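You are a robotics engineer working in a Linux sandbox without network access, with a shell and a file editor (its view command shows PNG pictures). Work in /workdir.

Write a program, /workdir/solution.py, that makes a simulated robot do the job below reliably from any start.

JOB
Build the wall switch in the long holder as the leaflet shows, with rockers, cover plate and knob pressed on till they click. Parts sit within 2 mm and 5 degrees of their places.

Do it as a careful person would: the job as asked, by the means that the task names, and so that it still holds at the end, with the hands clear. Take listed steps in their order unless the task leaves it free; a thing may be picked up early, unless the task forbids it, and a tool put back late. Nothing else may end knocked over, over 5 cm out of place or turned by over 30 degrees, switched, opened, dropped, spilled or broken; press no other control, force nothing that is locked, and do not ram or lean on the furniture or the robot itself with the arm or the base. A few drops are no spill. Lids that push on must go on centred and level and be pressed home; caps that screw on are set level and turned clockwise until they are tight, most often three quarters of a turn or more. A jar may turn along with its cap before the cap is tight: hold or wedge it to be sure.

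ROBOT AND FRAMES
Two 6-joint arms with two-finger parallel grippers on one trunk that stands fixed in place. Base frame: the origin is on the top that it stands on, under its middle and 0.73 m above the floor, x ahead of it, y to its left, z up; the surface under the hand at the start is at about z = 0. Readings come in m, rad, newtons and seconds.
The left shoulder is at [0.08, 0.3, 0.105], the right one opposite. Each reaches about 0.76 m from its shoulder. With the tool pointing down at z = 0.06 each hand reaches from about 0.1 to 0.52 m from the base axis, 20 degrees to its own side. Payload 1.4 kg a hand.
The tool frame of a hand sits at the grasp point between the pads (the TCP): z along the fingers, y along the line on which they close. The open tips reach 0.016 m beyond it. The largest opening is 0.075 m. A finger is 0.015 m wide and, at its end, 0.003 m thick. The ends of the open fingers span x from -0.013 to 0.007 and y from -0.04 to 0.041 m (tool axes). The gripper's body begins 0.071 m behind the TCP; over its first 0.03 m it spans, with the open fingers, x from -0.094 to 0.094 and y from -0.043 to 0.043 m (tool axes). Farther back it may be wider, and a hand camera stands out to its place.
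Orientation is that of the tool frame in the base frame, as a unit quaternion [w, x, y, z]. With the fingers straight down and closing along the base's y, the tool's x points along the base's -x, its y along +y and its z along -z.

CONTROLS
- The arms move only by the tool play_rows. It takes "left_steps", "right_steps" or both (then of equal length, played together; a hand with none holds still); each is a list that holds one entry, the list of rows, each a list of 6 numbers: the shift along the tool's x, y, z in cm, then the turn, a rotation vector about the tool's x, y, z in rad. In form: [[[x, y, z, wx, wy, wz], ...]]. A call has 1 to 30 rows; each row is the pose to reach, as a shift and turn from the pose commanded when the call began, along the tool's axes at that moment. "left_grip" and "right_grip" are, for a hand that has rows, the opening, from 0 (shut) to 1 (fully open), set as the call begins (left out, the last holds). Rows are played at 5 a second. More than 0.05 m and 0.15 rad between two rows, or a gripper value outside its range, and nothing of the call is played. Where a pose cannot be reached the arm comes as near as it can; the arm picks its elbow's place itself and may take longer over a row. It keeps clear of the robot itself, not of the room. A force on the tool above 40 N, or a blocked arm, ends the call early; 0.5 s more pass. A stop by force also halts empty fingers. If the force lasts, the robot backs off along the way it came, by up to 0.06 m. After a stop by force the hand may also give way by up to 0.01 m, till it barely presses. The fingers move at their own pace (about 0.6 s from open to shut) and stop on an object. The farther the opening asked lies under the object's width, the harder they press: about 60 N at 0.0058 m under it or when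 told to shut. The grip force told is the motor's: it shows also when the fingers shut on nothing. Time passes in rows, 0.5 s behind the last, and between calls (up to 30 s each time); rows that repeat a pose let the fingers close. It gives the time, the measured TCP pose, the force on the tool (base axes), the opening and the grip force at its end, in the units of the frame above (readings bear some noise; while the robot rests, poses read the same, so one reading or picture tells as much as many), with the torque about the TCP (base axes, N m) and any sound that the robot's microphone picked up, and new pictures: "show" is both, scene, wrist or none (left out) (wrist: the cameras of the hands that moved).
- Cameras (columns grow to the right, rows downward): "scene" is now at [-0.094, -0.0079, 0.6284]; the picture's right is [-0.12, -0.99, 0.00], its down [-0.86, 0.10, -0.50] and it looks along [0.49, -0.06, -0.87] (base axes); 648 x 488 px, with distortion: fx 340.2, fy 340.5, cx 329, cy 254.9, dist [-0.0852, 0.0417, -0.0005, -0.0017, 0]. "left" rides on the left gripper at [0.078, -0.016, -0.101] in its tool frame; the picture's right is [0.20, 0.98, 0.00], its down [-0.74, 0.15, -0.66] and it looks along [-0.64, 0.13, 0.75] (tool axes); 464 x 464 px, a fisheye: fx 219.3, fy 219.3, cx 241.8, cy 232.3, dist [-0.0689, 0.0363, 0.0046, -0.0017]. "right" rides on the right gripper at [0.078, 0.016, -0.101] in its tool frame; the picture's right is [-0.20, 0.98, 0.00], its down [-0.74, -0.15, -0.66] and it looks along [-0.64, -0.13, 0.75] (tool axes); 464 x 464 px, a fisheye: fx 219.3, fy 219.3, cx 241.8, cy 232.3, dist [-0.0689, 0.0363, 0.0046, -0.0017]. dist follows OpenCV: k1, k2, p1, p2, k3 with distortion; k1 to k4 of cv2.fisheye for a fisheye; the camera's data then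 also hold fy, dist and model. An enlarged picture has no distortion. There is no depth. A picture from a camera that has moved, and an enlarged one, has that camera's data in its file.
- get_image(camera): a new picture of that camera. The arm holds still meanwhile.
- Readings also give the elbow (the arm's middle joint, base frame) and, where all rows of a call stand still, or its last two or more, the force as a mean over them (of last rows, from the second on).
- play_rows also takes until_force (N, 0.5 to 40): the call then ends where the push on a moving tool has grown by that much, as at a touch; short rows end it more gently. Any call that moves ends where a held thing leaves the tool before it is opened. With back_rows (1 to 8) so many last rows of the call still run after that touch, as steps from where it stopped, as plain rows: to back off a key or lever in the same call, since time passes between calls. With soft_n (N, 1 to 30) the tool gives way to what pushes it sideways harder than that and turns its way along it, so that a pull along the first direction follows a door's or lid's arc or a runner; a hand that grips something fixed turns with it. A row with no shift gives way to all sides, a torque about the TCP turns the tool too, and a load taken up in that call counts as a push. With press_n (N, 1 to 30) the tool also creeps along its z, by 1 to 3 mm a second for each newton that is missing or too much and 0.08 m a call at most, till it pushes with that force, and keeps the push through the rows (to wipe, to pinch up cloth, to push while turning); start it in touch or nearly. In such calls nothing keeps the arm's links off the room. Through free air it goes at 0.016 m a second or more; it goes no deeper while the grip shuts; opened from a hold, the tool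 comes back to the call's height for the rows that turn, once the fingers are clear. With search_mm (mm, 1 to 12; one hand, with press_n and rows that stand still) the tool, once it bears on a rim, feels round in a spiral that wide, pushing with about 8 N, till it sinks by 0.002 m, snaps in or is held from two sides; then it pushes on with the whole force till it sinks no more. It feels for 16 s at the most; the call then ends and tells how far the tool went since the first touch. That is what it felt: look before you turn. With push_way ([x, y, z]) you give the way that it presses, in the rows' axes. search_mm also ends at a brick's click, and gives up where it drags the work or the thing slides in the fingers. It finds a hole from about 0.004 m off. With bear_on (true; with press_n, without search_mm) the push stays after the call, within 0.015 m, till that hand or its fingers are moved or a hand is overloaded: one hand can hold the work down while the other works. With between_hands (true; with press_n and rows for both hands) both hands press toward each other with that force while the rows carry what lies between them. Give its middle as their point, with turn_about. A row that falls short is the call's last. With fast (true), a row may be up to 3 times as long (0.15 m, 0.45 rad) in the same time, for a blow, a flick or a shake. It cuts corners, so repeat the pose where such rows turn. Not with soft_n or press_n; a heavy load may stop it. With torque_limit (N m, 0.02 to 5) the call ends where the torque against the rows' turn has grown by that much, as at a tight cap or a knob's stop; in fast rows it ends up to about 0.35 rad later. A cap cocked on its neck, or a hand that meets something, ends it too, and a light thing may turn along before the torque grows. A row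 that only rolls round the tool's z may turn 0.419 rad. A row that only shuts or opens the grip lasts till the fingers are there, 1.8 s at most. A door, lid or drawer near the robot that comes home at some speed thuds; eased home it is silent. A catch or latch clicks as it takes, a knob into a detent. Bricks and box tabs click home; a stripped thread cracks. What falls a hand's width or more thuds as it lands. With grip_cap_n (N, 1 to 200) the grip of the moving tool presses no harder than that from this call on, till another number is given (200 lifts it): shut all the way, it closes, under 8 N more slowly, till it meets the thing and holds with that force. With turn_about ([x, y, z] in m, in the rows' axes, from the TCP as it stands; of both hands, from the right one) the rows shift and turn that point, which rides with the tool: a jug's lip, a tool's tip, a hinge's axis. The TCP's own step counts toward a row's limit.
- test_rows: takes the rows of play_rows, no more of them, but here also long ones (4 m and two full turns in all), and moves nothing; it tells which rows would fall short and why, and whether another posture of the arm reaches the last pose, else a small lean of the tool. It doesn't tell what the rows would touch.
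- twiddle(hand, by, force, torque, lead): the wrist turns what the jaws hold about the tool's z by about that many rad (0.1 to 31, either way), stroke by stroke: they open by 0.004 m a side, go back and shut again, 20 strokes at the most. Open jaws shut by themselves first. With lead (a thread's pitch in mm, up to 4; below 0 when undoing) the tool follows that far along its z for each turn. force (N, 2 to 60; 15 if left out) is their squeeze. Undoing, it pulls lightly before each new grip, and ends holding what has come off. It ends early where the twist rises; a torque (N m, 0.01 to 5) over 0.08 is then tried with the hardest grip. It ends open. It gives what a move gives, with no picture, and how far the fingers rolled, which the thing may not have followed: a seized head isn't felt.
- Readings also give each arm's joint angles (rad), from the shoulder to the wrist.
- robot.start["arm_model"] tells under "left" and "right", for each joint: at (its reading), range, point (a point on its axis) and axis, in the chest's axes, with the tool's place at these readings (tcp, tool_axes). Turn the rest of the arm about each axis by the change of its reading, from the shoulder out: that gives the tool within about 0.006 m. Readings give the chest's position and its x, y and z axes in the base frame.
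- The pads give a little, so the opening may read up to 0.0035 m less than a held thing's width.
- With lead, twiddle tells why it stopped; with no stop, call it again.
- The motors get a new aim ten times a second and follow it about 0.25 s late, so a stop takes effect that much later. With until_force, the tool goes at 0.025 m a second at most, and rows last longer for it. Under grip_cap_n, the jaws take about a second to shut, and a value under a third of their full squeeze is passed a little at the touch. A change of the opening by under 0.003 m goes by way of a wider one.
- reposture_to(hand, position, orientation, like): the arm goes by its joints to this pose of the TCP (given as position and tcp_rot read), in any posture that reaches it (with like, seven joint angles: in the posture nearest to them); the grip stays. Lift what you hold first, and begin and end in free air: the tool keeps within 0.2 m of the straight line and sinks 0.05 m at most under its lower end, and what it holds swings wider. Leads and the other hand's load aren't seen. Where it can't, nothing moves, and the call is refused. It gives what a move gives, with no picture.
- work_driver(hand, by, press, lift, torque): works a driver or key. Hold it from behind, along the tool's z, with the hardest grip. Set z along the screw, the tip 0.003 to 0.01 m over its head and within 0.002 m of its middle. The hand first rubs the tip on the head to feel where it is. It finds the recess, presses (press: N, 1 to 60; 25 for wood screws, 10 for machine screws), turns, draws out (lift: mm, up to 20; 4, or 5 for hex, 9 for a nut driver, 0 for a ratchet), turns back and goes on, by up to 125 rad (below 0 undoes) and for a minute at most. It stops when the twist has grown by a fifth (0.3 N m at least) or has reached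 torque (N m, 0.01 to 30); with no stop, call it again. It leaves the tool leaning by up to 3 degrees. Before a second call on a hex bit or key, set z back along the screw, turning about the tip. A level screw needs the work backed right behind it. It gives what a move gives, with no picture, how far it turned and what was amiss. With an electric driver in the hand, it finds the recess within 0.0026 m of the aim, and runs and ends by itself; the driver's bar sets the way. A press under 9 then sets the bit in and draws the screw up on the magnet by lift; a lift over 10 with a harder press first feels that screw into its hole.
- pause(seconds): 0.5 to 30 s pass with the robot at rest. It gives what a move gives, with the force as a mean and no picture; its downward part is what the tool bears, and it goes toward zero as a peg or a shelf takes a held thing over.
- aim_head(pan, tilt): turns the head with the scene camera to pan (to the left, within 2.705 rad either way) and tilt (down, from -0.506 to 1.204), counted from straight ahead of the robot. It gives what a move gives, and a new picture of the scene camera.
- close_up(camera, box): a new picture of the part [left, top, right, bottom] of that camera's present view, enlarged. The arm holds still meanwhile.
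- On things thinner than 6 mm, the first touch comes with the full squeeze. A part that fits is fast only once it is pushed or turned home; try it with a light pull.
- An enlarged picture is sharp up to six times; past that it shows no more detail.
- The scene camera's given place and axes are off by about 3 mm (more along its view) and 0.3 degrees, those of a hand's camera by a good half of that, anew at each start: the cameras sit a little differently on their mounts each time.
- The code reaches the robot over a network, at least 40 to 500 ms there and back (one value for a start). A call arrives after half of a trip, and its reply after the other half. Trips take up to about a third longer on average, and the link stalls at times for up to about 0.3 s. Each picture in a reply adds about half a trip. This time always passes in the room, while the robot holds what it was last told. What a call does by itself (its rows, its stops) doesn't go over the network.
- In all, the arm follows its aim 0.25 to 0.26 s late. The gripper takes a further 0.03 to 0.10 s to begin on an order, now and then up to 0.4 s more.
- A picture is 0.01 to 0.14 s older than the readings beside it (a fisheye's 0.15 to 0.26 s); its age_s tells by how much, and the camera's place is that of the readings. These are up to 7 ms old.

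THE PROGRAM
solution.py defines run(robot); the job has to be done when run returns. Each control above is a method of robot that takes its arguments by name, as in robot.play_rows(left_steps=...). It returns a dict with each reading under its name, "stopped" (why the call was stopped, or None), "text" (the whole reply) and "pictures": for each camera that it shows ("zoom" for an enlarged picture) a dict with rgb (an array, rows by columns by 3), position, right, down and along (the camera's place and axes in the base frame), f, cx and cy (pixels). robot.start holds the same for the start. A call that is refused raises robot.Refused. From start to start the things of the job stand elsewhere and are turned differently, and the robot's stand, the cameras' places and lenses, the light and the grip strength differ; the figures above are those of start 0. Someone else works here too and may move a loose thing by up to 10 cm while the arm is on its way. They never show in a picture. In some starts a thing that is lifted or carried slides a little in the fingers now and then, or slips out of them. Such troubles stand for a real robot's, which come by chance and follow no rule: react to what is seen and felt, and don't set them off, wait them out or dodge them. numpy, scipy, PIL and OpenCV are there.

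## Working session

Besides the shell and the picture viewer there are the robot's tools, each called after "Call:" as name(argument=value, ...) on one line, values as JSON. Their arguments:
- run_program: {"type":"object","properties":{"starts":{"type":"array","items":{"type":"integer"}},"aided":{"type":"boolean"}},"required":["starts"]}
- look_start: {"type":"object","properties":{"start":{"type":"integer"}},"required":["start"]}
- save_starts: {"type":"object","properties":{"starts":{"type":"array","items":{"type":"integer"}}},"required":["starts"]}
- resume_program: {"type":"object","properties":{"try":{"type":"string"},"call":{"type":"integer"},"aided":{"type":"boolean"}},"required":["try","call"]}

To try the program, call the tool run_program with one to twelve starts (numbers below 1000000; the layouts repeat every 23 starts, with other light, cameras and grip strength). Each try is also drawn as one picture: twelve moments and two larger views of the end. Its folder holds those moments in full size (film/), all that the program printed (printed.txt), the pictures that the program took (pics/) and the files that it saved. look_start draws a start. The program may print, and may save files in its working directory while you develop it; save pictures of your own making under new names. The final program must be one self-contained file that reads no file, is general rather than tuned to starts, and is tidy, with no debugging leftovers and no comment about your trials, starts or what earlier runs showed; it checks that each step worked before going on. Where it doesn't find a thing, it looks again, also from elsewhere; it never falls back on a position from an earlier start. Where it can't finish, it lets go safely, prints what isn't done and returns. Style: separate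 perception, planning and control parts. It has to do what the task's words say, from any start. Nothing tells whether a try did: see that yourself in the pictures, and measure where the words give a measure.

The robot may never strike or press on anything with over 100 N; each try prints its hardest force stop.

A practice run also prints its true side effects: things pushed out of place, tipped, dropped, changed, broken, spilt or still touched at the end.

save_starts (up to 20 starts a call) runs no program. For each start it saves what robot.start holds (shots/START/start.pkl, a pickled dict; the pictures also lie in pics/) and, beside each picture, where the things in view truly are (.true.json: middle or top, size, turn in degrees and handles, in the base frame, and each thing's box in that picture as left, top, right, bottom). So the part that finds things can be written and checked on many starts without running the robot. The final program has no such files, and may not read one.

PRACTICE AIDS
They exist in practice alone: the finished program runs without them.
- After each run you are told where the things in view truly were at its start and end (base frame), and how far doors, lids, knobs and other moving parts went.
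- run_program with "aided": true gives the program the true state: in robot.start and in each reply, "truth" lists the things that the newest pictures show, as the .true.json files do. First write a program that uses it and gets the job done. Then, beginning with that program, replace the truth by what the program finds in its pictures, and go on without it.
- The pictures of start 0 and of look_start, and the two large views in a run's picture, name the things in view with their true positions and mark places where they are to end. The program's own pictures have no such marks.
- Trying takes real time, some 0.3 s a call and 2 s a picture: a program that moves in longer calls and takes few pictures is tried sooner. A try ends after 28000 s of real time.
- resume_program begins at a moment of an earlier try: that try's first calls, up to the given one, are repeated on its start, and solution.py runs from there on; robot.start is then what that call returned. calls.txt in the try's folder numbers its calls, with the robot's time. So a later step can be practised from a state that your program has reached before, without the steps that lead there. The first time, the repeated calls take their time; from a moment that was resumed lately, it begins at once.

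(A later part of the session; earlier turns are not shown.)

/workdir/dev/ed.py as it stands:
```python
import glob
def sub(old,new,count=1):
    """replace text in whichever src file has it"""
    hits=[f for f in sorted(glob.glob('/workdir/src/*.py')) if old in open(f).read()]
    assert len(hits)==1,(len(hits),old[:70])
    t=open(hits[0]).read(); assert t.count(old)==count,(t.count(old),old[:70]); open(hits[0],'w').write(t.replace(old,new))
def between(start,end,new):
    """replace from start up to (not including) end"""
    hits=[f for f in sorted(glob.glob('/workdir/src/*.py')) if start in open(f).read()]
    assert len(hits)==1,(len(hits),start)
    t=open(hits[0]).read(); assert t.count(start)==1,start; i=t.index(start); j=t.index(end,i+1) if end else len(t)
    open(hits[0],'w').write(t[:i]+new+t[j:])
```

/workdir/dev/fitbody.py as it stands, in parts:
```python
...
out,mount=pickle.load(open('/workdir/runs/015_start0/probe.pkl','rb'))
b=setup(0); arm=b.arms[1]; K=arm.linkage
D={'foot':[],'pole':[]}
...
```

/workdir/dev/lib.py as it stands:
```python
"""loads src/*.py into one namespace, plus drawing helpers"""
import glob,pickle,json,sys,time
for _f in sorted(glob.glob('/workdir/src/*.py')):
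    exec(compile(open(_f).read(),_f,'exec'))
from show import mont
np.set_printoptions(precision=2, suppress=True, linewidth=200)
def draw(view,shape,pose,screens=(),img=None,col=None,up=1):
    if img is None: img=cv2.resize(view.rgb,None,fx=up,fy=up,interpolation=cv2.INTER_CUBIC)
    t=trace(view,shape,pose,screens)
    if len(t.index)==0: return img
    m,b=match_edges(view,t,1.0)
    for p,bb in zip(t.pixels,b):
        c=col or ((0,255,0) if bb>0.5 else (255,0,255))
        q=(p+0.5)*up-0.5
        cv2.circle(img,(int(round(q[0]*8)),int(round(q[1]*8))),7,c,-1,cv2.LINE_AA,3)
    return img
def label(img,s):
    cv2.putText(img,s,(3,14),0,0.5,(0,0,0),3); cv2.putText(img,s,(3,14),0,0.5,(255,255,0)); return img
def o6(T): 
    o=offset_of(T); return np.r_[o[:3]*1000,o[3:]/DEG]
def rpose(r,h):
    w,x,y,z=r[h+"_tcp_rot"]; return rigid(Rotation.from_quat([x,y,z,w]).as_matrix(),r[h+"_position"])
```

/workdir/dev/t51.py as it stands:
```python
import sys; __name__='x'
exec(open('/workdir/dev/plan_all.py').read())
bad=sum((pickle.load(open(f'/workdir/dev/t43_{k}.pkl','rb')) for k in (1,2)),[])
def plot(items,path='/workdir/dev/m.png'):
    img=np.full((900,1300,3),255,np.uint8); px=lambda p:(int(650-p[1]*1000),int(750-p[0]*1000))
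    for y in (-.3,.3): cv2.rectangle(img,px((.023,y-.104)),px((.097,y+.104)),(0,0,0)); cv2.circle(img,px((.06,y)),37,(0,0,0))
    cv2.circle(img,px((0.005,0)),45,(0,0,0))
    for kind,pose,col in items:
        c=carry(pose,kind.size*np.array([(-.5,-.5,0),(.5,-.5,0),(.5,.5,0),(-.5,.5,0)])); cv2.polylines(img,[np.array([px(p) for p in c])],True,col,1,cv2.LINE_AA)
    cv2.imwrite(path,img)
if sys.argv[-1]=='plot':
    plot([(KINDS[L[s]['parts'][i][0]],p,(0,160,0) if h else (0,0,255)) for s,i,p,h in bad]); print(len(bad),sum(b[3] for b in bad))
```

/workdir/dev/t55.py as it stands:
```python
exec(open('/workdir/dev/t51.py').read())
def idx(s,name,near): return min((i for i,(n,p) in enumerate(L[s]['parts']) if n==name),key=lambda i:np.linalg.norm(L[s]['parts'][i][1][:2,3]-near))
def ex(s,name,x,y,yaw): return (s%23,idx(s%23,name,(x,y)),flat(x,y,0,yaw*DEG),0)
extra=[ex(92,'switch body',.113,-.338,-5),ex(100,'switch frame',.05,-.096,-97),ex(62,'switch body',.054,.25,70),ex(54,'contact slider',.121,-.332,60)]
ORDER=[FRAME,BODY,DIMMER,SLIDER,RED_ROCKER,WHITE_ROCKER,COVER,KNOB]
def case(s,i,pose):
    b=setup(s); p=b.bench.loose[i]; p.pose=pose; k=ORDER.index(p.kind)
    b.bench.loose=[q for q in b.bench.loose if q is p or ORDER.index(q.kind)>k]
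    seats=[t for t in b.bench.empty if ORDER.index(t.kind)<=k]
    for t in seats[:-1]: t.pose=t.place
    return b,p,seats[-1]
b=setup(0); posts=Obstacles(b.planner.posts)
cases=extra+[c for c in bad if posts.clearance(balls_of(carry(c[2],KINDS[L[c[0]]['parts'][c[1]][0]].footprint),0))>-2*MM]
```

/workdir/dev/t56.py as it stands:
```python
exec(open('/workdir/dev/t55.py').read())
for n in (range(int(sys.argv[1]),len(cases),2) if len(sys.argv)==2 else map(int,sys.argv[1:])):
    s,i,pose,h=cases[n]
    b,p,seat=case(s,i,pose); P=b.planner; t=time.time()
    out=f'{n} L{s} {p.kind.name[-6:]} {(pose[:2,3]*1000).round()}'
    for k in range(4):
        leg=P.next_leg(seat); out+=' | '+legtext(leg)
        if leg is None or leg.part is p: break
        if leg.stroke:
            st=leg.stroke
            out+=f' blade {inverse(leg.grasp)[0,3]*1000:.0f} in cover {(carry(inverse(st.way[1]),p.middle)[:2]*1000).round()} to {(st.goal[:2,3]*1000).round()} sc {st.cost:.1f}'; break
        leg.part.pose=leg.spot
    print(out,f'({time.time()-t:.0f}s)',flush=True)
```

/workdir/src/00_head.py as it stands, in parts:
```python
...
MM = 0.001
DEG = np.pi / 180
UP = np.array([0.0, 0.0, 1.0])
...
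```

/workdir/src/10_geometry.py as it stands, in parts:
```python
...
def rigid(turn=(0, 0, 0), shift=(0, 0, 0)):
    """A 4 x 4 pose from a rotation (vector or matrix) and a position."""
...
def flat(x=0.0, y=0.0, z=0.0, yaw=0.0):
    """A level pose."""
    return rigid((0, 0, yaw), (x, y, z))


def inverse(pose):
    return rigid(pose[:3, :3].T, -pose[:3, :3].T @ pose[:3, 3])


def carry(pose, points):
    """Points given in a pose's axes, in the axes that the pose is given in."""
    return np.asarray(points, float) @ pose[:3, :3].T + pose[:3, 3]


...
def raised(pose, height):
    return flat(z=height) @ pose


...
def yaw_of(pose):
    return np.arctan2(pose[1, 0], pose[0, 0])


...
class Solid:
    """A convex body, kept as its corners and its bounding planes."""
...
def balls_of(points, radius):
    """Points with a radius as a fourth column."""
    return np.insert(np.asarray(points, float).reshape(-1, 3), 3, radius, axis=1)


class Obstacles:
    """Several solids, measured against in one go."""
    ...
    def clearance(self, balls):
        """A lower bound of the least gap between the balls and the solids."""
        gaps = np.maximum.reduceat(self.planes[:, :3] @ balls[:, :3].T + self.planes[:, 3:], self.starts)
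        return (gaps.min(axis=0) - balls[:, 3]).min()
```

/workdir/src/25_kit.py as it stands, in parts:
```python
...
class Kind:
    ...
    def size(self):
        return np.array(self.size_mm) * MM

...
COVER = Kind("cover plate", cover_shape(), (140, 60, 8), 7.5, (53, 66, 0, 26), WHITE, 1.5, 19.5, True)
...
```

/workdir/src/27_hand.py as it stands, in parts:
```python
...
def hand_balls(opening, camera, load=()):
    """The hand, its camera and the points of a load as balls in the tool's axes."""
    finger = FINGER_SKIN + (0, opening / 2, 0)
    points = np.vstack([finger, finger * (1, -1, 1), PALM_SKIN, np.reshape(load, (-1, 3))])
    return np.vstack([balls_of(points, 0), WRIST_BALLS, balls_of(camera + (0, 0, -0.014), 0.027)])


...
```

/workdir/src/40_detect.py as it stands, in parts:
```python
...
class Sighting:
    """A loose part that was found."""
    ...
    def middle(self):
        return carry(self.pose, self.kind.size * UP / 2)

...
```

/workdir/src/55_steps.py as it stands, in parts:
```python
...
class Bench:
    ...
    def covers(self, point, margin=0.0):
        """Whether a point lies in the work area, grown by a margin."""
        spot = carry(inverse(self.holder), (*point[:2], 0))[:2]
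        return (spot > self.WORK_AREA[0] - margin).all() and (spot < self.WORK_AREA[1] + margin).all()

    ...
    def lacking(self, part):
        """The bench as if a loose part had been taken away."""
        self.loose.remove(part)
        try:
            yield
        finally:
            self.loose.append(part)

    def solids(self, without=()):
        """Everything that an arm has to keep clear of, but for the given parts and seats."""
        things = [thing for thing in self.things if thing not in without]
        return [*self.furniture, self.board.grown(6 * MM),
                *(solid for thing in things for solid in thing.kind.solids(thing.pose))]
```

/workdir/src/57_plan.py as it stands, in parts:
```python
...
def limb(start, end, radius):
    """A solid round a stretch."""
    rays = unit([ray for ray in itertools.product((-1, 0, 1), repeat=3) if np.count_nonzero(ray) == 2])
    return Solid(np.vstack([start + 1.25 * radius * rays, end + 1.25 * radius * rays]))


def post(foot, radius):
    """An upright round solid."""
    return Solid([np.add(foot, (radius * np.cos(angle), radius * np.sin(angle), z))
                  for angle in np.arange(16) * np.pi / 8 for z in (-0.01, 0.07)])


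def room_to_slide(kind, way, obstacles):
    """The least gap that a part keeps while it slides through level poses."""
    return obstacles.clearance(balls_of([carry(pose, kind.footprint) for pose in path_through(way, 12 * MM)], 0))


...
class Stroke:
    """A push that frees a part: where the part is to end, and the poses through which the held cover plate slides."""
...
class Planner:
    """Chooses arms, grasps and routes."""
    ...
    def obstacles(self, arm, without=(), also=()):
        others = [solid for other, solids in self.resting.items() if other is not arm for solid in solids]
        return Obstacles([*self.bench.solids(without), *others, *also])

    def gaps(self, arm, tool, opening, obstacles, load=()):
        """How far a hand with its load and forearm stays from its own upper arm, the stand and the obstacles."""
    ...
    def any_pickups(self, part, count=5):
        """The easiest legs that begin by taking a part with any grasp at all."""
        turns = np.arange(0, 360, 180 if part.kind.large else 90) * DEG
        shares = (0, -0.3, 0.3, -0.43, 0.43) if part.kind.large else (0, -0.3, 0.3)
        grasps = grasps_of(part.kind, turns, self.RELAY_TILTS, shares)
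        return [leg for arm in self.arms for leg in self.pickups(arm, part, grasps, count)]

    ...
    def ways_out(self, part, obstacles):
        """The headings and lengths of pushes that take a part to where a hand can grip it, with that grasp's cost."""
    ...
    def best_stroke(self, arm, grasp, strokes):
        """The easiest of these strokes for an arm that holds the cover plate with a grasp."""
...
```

```bash
cd /workdir && cat dev/p_probe.py | head -40; cat dev/fitbody.py | head -60; pkill -f t56.py
```

```text
def _run(robot):
    b=Builder(robot); rng=np.random.default_rng(1); out=[]
    b.arms[0].move(Planner.high_pose(b.arms[0],0.9,0.3,0.15))
    arm=b.arms[1]; foot=arm.linkage.foot
    def probe(tag,via,goal):
        poses=[via]+steps_between(via,goal,np.linalg.norm((via-goal)[:3,3])/27.5,9)
        rows=[(offset_of(inverse(arm.command)@p)*(100,100,100,1,1,1)).tolist() for p in poses]
        try: r=robot.test_rows(right_steps=[rows])
        except robot.Refused as e: print('refused',e); return
        out.append((tag,poses,r['text']))
        if len(out)<3: print(r['text'][:900],list(r))
    for opening in (0.04,0.07):
      for bearing in (-1.2,0.0,1.3):
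        arm.move(*Planner.sweep(arm,arm.tool,Planner.high_pose(arm,bearing,0.24,0.1)),opening=opening,fine=True)
        for k in range(70):
            be=bearing+rng.uniform(-.4,.4); d=np.array([np.cos(be),np.sin(be),0])
            goal=downward(*(foot+0.06*d)[:2],rng.choice([0.02,0.03,rng.uniform(0.02,0.13)]),be+np.pi+rng.uniform(-1.8,1.8))@rigid((0,rng.choice([0,rng.uniform(-.45,.45)]),0))
            probe(('foot',opening),rigid(shift=0.17*d)@goal,goal)
    arm.move(*Planner.sweep(arm,arm.tool,Planner.high_pose(arm,1.1,0.3,0.1)),opening=0.05,fine=True)
    for k in range(160):
        a=rng.uniform(-1.3,0.7); d=np.array([np.cos(a),np.sin(a),0])
        goal=downward(0.0,0,rng.choice([0.02,0.03,rng.uniform(0.02,0.15)]),1.4+np.pi+rng.uniform(-1.8,1.8))@rigid((0,rng.choice([0,rng.uniform(-.45,.45)]),0))
        probe(('pole',0.05),rigid(shift=0.17*d*(1,0.7,0))@goal,rigid(shift=0.02*d)@goal)
    pickle.dump((out,arm.mount),open('probe.pkl','wb'))
__name__='x'
exec(open('/workdir/dev/plan_all.py').read())
import re
out,mount=pickle.load(open('/workdir/runs/015_start0/probe.pkl','rb'))
b=setup(0); arm=b.arms[1]; K=arm.linkage
D={'foot':[],'pole':[]}
for tag,poses,text in out:
    m=re.search(r"\(row (\d+): ([^;]*); short by ([\d.]+) m and ([\d.]+)",text)
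    if not m: continue
    k=int(m[1])
    if k<2: continue
    hit='meet' in m[2]
    p=poses[k-2].copy(); step=poses[k-1][:3,3]-p[:3,3]
    if hit: p[:3,3]+=step*np.clip(1-float(m[3])/np.linalg.norm(step),0,1)
    q=K.angles_for(p)
    if q is None: continue
    D[tag[0]].append((hit,tag[1],p,q,K.forward(q)[1]))
if len(sys.argv)>1:
  print(K.points[:4]*1000, K.rest)
  for k,v in D.items():
    print(k,len(v),sum(x[0] for x in v))
    rows=[]
    for hit,op,p,q,J in v:
        if not hit: continue
        c=Planner.clearance(arm,p,op,Obstacles(Planner.POLE))*1000
        o=p[:3,3]-(K.foot if k=='foot' else 0); be=np.arctan2(o[1],o[0])
        rows.append((np.hypot(*o[:2])*1000,p[2,3]*1000,wrapped(yaw_of(p)-be-np.pi)/DEG,np.arcsin(-p[2,0])/DEG,be/DEG,op*1000,c))
    rows=np.array(rows); print(np.percentile(rows[:,-1],[0,5,25,50,75,95,100]))
    r=rows[(np.abs(rows[:,3])<1)&(rows[:,1]<31)]; print(r[np.argsort(r[:,2])][::6 if k=='foot' else 3].round().astype(int))
```

```bash
cd /workdir && export OMP_NUM_THREADS=1 && cat > dev/t58.py <<'E'
exec(open('/workdir/dev/fitbody.py').read())
box=Obstacles(b.planner.stand[-1:]); ob=b.planner.obstacles(arm)
rows=[]
for hit,op,p,q,J in D['foot']:
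    h=hand_balls(op,mount[:3,3]); h[:,:3]=carry(p,h[:,:3]); d=h[:,:3]-(.06,-.3,.034); e=d.copy(); e[:,1]-=np.clip(e[:,1],-.067,.067)
    c=np.linalg.norm(e,axis=1)-h[:,3]-.037; k=c.argmin()
    own=b.planner.gaps(arm,p,op,ob)[0]
    if box.clearance(h)<.01: rows.append((hit,own*1000,box.clearance(h)*1000,c[k]*1000,*(d[k]*1000+(0,0,34))))
r=np.array(rows).round().astype(int); r=r[np.argsort(r[:,2])]; print(len(r)); print(r[:45].tolist())
E
python dev/t58.py
```

```text
198
[[1, -4, -11, 5, 32, -93, 23], [1, -3, -10, -7, -2, -80, 61], [1, 25, -10, 7, 28, -92, 57], [1, 24, -9, 9, 29, -97, 52], [1, 13, -9, 7, 28, -89, 59], [1, 34, -9, 8, 30, -96, 52], [1, 8, -9, 5, 32, -93, 28], [1, 11, -9, 4, 33, -84, 52], [1, 26, -8, 8, 23, -102, 50], [1, 13, -8, 7, 31, -84, 60], [1, 15, -8, 5, 27, -99, 36], [1, 22, -8, 8, 26, -99, 52], [1, 23, -7, 11, 25, -105, 49], [1, 23, -7, 8, 23, -99, 54], [1, 9, -7, 11, 30, 101, 50], [1, 13, -7, 12, 42, 78, 56], [1, 38, -7, 7, 37, -90, 38], [1, 28, -7, 7, 26, -102, 37], [1, -1, -7, 0, 9, -87, 64], [1, 24, -7, 9, 25, -105, 42], [1, 15, -7, 14, 34, 95, 60], [1, 28, -7, 12, 29, 105, 47], [1, 13, -6, 9, 25, -104, 45], [1, 14, -6, 7, 30, -99, 41], [1, 11, -6, 9, 40, -85, 47], [1, 4, -6, 6, 31, -96, 36], [1, 23, -6, 8, 36, -93, 43], [1, 37, -6, 10, 28, 100, 53], [1, 17, -6, 13, 27, 102, 58], [1, 25, -6, 7, 35, 93, 34], [1, -10, -6, 11, 27, -105, 22], [1, 29, -6, 7, 18, -100, 56], [1, 26, -6, 11, 23, 98, 62], [1, 9, -6, 8, 16, -100, 59], [1, 23, -5, 12, 23, 107, 50], [1, 33, -5, 9, 16, -105, 55], [1, 36, -5, 6, 0, -106, 53], [1, 32, -5, 8, 3, -110, 47], [1, 5, -5, 10, 36, 86, 57], [1, 29, -5, 10, 22, -106, 49], [1, -1, -5, 7, 39, -54, 54], [1, 2, -5, 2, 36, 59, 19], [1, 23, -5, 12, 26, 107, 47], [1, 27, -5, 12, 20, 108, 52], [1, 31, -5, 9, 10, -106, 56]]
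```

```bash
cd /workdir && export OMP_NUM_THREADS=1 && cat > dev/t58.py <<'E'
exec(open('/workdir/dev/fitbody.py').read())
from scipy.optimize import minimize
box=Obstacles(b.planner.stand[-1:]); ob=b.planner.obstacles(arm)
H=[]
for hit,op,p,q,J in D['foot']:
    h=hand_balls(op,mount[:3,3]); h[:,:3]=carry(p,h[:,:3]); H.append((hit,b.planner.gaps(arm,p,op,ob)[0],box.clearance(h),h))
def cap(h,z,l,r):
    e=h[:,:3]-(.06,-.3,z); e[:,1]-=np.clip(e[:,1],-l,l); return (np.linalg.norm(e,axis=1)-h[:,3]-r).min()
hits=[x for x in H if x[0] and x[1]>.008]; print(len(H),sum(x[0] for x in H),len(hits))
pc=lambda v:np.percentile(np.array(v)*1000,[0,5,25,50,75,95,100])
print('box',pc([x[2] for x in hits])); print('cap',pc([cap(x[3],.034,.067,.037) for x in hits]))
f=minimize(lambda v:np.mean([abs(cap(x[3],*v/1000)) for x in hits])*1000,[34,67,45],method='Nelder-Mead'); print(f.x,f.fun,pc([cap(x[3],*f.x/1000) for x in hits]))
print('all hits, min(own,cap)',pc([min(x[1],cap(x[3],*f.x/1000)) for x in H if x[0]]),'min(own,box)',pc([min(x[1],x[2]) for x in H if x[0]]))
E
python dev/t58.py
```

```text
385 380 96
box [-10.39  -8.28  -5.72  -3.67  -1.41   1.82   6.49]
cap [ 4.08  6.35  8.21  9.32 10.99 12.74 14.22]
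[42.29 65.72 44.85] 1.460217223076406 [-7.03 -3.79 -1.06 -0.    1.43  2.78  4.01]
all hits, min(own,cap) [-21.2  -12.35  -5.02  -2.27   0.1    2.56   5.7 ] min(own,box) [-18.41 -11.79  -5.94  -3.36  -1.24   2.5    6.49]
```

```bash
cd /workdir && export OMP_NUM_THREADS=1 && cat > dev/t59.py <<'E'
exec(open('/workdir/dev/fitbody.py').read())
pole=Obstacles(Planner.POLE); ob=b.planner.obstacles(arm); feet=Obstacles(b.planner.stand[-2:])
H=[]
for hit,op,p,q,J in D['pole']:
    h=hand_balls(op,mount[:3,3]); h[:,:3]=carry(p,h[:,:3]); k=(np.hypot(h[:,0],h[:,1])-h[:,3]+np.maximum(0,h[:,2]-.115)).argmin()
    if feet.clearance(h)>.01: H.append((hit,pole.clearance(h)*1000,*(h[k]*1000)))
H=np.array(H).round().astype(int); print(len(H),H[:,0].sum())
for hit in (0,1): print(hit,np.percentile(H[H[:,0]==hit,1],[0,5,25,50,75,95,100]))
print(H[H[:,0]==1][::4,1:].tolist())
E
python dev/t59.py
```

```text
144 144Traceback (most recent call last):
  File "/workdir/dev/t59.py", line 8, in <module>
    for hit in (0,1): print(hit,np.percentile(H[H[:,0]==hit,1],[0,5,25,50,75,95,100]))
                                ~~~~~~~~~~~~~^^^^^^^^^^^^^^^^^^^^^^^^^^^^^^^^^^^^^^^^
    return _quantile_unchecked(
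        a, q, axis, out, overwrite_input, method, keepdims, weights)
    return _ureduce(a,
                    func=_quantile_ureduce_func,
    ...<5 lines>...
                    overwrite_input=overwrite_input,
                    method=method)
    r = func(a, **kwargs)
    result = _quantile(arr,
                       quantiles=q,
    ...<2 lines>...
                       out=out,
                       weights=wgt)
    previous = arr[previous_indexes]
               ~~~^^^^^^^^^^^^^^^^^^
IndexError: index -1 is out of bounds for axis 0 with size 0
```

```bash
cd /workdir && export OMP_NUM_THREADS=1 && sed -i 's/for hit in (0,1)/for hit in (1,)/' dev/t59.py && python dev/t59.py; grep -v "find \[\|tumbled" runs/026_start100/log.txt | awk '$1>=37 && $1<=56' | cut -c1-200
```

```text
144 144
1 [-25.   -18.   -12.    -8.    -4.75   0.     3.  ]
[[-4, 36, -1, 82, 0], [-11, 29, 6, 86, 0], [-7, -12, 56, 135, 27], [-12, 14, 29, 82, 0], [0, 24, -8, 146, 27], [2, 25, -10, 145, 27], [-4, 46, 2, 123, 0], [-10, 14, 32, 88, 0], [-9, 27, -7, 76, 0], [-9, 27, 16, 86, 0], [-11, 27, 12, 76, 0], [-4, 15, -28, 138, 27], [-7, 27, 4, 111, 0], [-3, 22, 2, 145, 27], [-14, 11, -9, 119, 0], [-10, 19, 7, 105, 0], [0, 26, 0, 145, 27], [-10, 26, -19, 79, 0], [-12, 24, -21, 86, 0], [-14, 21, -15, 113, 0], [-7, 12, 9, 116, 0], [-8, 26, 28, 72, 0], [-11, 25, -22, 82, 0], [-8, 28, -18, 86, 0], [-21, -6, 32, 135, 27], [0, 15, 43, 96, 0], [-3, 24, 33, 96, 0], [-7, 31, 24, 96, 0], [-3, 36, -19, 76, 0], [-8, 31, 3, 86, 0], [-11, 9, 29, 135, 27], [-8, 28, 24, 76, 0], [-1, 37, -5, 76, 0], [-1, 20, -19, 145, 27], [-7, 26, 29, 96, 0], [-15, 16, -16, 100, 0]]
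37 56.3 !! SETBACK in locate : the switch frame is not where it was seen [np.float64(0.16)]
37 56.3 LEG right frame 54,-99 0.69 turn 180 lean -0 cant 7 open 63 cost 14.9 RELAY [140. -80.  30.] 5.5s
41 75.9   locate [np.float64(0.95)] miss [-17.4  -8.8  67.7  -1.    2.9  -0.7] moved [2.2 2.3 0.4] jump [14.6 -6.8  6.4  0.4  2.6  0.5]
43 79.0   locate [np.float64(0.94)] miss [-2.5  0.5 26.3  0.5  0.4 -0. ] moved [ 0.6  0.5 -0.2] jump [ 1.4  0.1 -0.1 -0.4  0.2  0. ]
44 79.9    #  right hand out of reach, approached as far as the arm can: row 1 (row 1: the arm would meet the robot's body; short by 0.006 m and 0.017 rad)
45 79.9   locate [np.float64(0.95)] miss [-0.6 -0.6 14.7 -0.4 -0.  -0.1] moved [-0.1  1.   0.2] jump [-0.3  0.2 -1.1 -0.2 -0.   0.1]
46 81.5    #  right hand out of reach, approached as far as the arm can: row 4 (row 4: the arm would meet the robot's body; short by 0.003 m and 0.017 rad)
47 81.5   locate [np.float64(0.93)] miss [-2.1  0.9 12.3 -1.7  0.4 -0.1] moved [-0.4 -0.2 -0. ] jump [ 1.  -0.2  1.2 -0.1  0.3  0. ]
49 83.9   locate [np.float64(0.92)] miss [-1.3 -0.6  7.8 -1.2  0.3 -0.3] moved [ 0.1 -0.2 -0.2] jump [ 0.   0.   0.1 -0.  -0.  -0. ]
50 86.1    #  right hand out of reach, approached as far as the arm can: row 7 (row 7: the arm would meet the robot's body; short by 0.004 m and 0.017 rad)
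51 86.1   locate [np.float64(0.93)] miss [-1.6 -0.8  7.4 -1.3 -0.1 -0.4] moved [0.1 0.  0. ] jump [ 0.  0.  0. -0. -0. -0.]
52 87.7    #  right hand out of reach, approached as far as the arm can: row 4 (row 4: the arm would meet the robot's body; short by 0.003 m and 0.017 rad)
53 87.7   locate [np.float64(0.93)] miss [-1.1 -0.7  9.7 -1.7 -0.  -0.5] moved [-0.1  0.7  0.3] jump [ 0.1 -0.2  0.2 -0.   0.   0. ]
53 87.7 !! SETBACK in grab : the fingers did not get round the switch frame []
53 87.7 LEG None 0.5s
```

```bash
cd /workdir && export OMP_NUM_THREADS=1 OPENBLAS_NUM_THREADS=1 && cat > dev/e.py <<'E'
exec(open('/workdir/dev/ed.py').read())
between('''def post(foot''','''def room_to_slide''','''def foot_solid(foot):
    """The room that an arm's foot claims: a roll with round ends that lies across the bench."""
    rays = [(np.cos(around) * np.cos(along), np.sin(along), np.sin(around) * np.cos(along))
            for around in np.arange(12) * 30 * DEG for along in np.array([-75, -45, -15, 15, 45, 75]) * DEG]
    return Solid([(foot[0], foot[1] + end, 0.038) + 0.05 * np.array(ray) for ray in rays for end in (-0.066, 0.066)])


''')
between('''        feet = [arm.linkage.foot * (1, 1, 0)''','''        self.body =''','''        self.stand = [*self.POLE, *(foot_solid(arm.linkage.foot) for arm in arms)]
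''')
between('''    def ways_out(self''','''    def best_stroke(self''','''    def ways_out(self, part):
        """The headings and lengths of pushes that take a part to where a hand can grip it, with that grasp's cost."""
        obstacles = Obstacles(self.bench.solids([part]))
        for heading in yaw_of(part.pose) + np.arange(24) * 15 * DEG:
            for length in (0.06, 0.09, 0.12, 0.15):
                goal = Sighting(part.kind, rigid(shift=length * flat(yaw=heading)[:3, 0]) @ part.pose, 1.0)
                room = room_to_slide(part.kind, [part.pose, goal.pose], obstacles)
                if room < 0 or not self.bench.covers(goal.middle, -20 * MM):
                    break
                with self.bench.lacking(part):
                    cost = min(map(cost_of, self.any_pickups(goal, 1)), default=np.inf)
                if cost < self.HOPELESS / 1.5:
                    yield heading, length, cost

    def withdrawn(self, pose, direction):
        """A pose of the cover plate, shifted in a direction till nothing hangs over it; None if that is far."""
        overhead = Obstacles([*self.stand, *(limb(arm.linkage.foot - UP, arm.linkage.foot, 0.07) for arm in self.arms)])
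        poses = (rigid(shift=out * MM * direction) @ pose for out in range(0, 61, 15))
        return next((pose for pose in poses if room_to_slide(COVER, [raised(pose, 0.036)], overhead) > 5 * MM), None)

    def strokes(self, part):
        """The ways to push a part squarely into the open with an edge of the cover plate, slipped in behind it."""
        obstacles = Obstacles([*self.bench.solids([part]), self.bench.next_mat, *self.stand])
        for heading, length, cost in self.ways_out(part):
            axes = flat(*part.middle[:2], 0, heading)
            goal = rigid(shift=length * axes[:3, 0]) @ part.pose
            xs, ys, _ = carry(inverse(axes) @ part.pose, part.kind.corners).T
            first_touch = np.average(ys, weights=np.exp(-xs / (3 * MM)))
            for side, bite, quarter in itertools.product((-1, 1), np.array([7, 11, 16, 24]) * MM, (0, 1)):
                depth, breadth = np.roll(COVER.size[:2], quarter) / 2
                y = side * (breadth - bite - max(0.0, -side * first_touch))
                start, end = (axes @ flat(xs.min() - depth + x, y, 0, quarter * 90 * DEG) for x in (-9 * MM, length))
                way = [self.withdrawn(start, side * axes[:3, 1]), start, end, self.withdrawn(end, side * axes[:3, 1])]
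                if all(pose is not None for pose in way) and (room := room_to_slide(COVER, way, obstacles)) > 7 * MM:
                    yield Stroke(part, goal, way, cost + 50 * MM / bite + 40 * MM / room)

''')
between('''    OVERHANG =''','''    AT_FOOT''','')
E
python dev/e.py; cat > dev/t58.py <<'E'
exec(open('/workdir/dev/fitbody.py').read())
box=Obstacles(b.planner.stand[-1:]); ob=b.planner.obstacles(arm); v=[]
for hit,op,p,q,J in D['foot']:
    h=hand_balls(op,mount[:3,3]); h[:,:3]=carry(p,h[:,:3])
    if hit and b.planner.gaps(arm,p,op,ob)[0]>.008: v.append(box.clearance(h))
print(len(box.planes),np.percentile(np.array(v)*1000,[0,5,25,50,75,95,100]))
print([round(1000*box.clearance(balls_of([(.06+x,-.3,.002)],0))) for x in (.03,.035,.04,.045,.05)])
E
python dev/t58.py; sed -i 's/posts=Obstacles(b.planner.posts)/posts=Obstacles([limb(np.array([x,y,-.1]),np.array([x,y,.1]),r) for x,y,r in ((.005,0,.042),(.06,.3,.034),(.06,-.3,.034))])/' dev/t55.py; (python dev/plan_all.py 0 1 2 4 5 6 7 8 9 10 > /tmp/a0 & python dev/plan_all.py 12 15 16 18 20 21 >/tmp/a1; wait); cat /tmp/a0 /tmp/a1 | sed 's/RELAY[^]]*]/R/g'
```

```text
62 [-8.58 -5.91 -3.86 -2.77 -1.01  0.61  2.12]
[0, 4, 7, 11, 14]
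0 10s r h body@148,-259 t180 ln-0 o56 c7.7 R | r rocker@211,-345 t180 ln-0 o56 c3.3
1 17s l  frame@176,229 t180 ln-0 o70 c5.6 R | r rocker@198,-199 t-90 ln-0 o39 c3.5 R
2 25s r module@544,-181 t180 ln-0 o56 c4.9 R | r slider@169,-280 t180 ln-0 o44 c7.2 R | r rocker@614,-282 t90 ln32 o39 c8.3 R
4 16s l h body@36,-170 t-90 ln-0 o31 c13.8 R
5 17s r module@432,-145 t180 ln22 o56 c3.1 | l slider@153,270 t-90 ln-22 o29 c6.6 R | r rocker@369,-195 t180 ln-0 o56 c3.5 R
6 10s l  frame@214,241 t0 ln-0 o70 c3.8
7 30s l r knob@85,7 t0 ln-22 o37 c6.7 R
8 4s r  frame@109,-72 t0 ln-0 o70 c1.8
9 5s l slider@393,-82 t180 ln22 o44 c2.6 | r slider@432,-246 t180 ln22 o44 c2.6 | l  plate@168,176 t0 ln-0 o75 c1.9
10 10s r module@72,-441 t3 ln-12 o56 c8.4 R | r rocker@550,-419 t-0 ln16 o56 c1.8
12 42s r  frame@9,-191 t0 ln-0 o70 c7.2 R | r h body@605,-208 t86 ln11 o38 c9.3 R | r module@144,-254 t90 ln-12 o38 c7.5 R | l slider@128,-72 t-0 ln16 o44 c2.3
15 14s l  frame@187,405 t180 ln-12 o70 c4.5 R | r module@452,-105 t180 ln22 o56 c3.3
16 45s r h body@380,-181 t90 ln-0 o38 c3.5 R | l h body@98,-34 t90 ln-12 o38 c5.2 R | l h body@142,220 t-90 ln-0 o38 c6.9 R | l rocker@270,-186 t-0 ln22 o56 c3.1
18 9s r h body@207,-315 t180 ln-0 o56 c2.2 | r slider@113,-36 t90 ln-0 o29 c3.5 R
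20 11s r rocker@149,-211 t-90 ln-0 o32 c5.9 R | r rocker@118,-9 t180 ln16 o56 c2.2
21 10s NONE contact slider | r rocker@160,-217 t-90 ln-0 o39 c3.9 R
```

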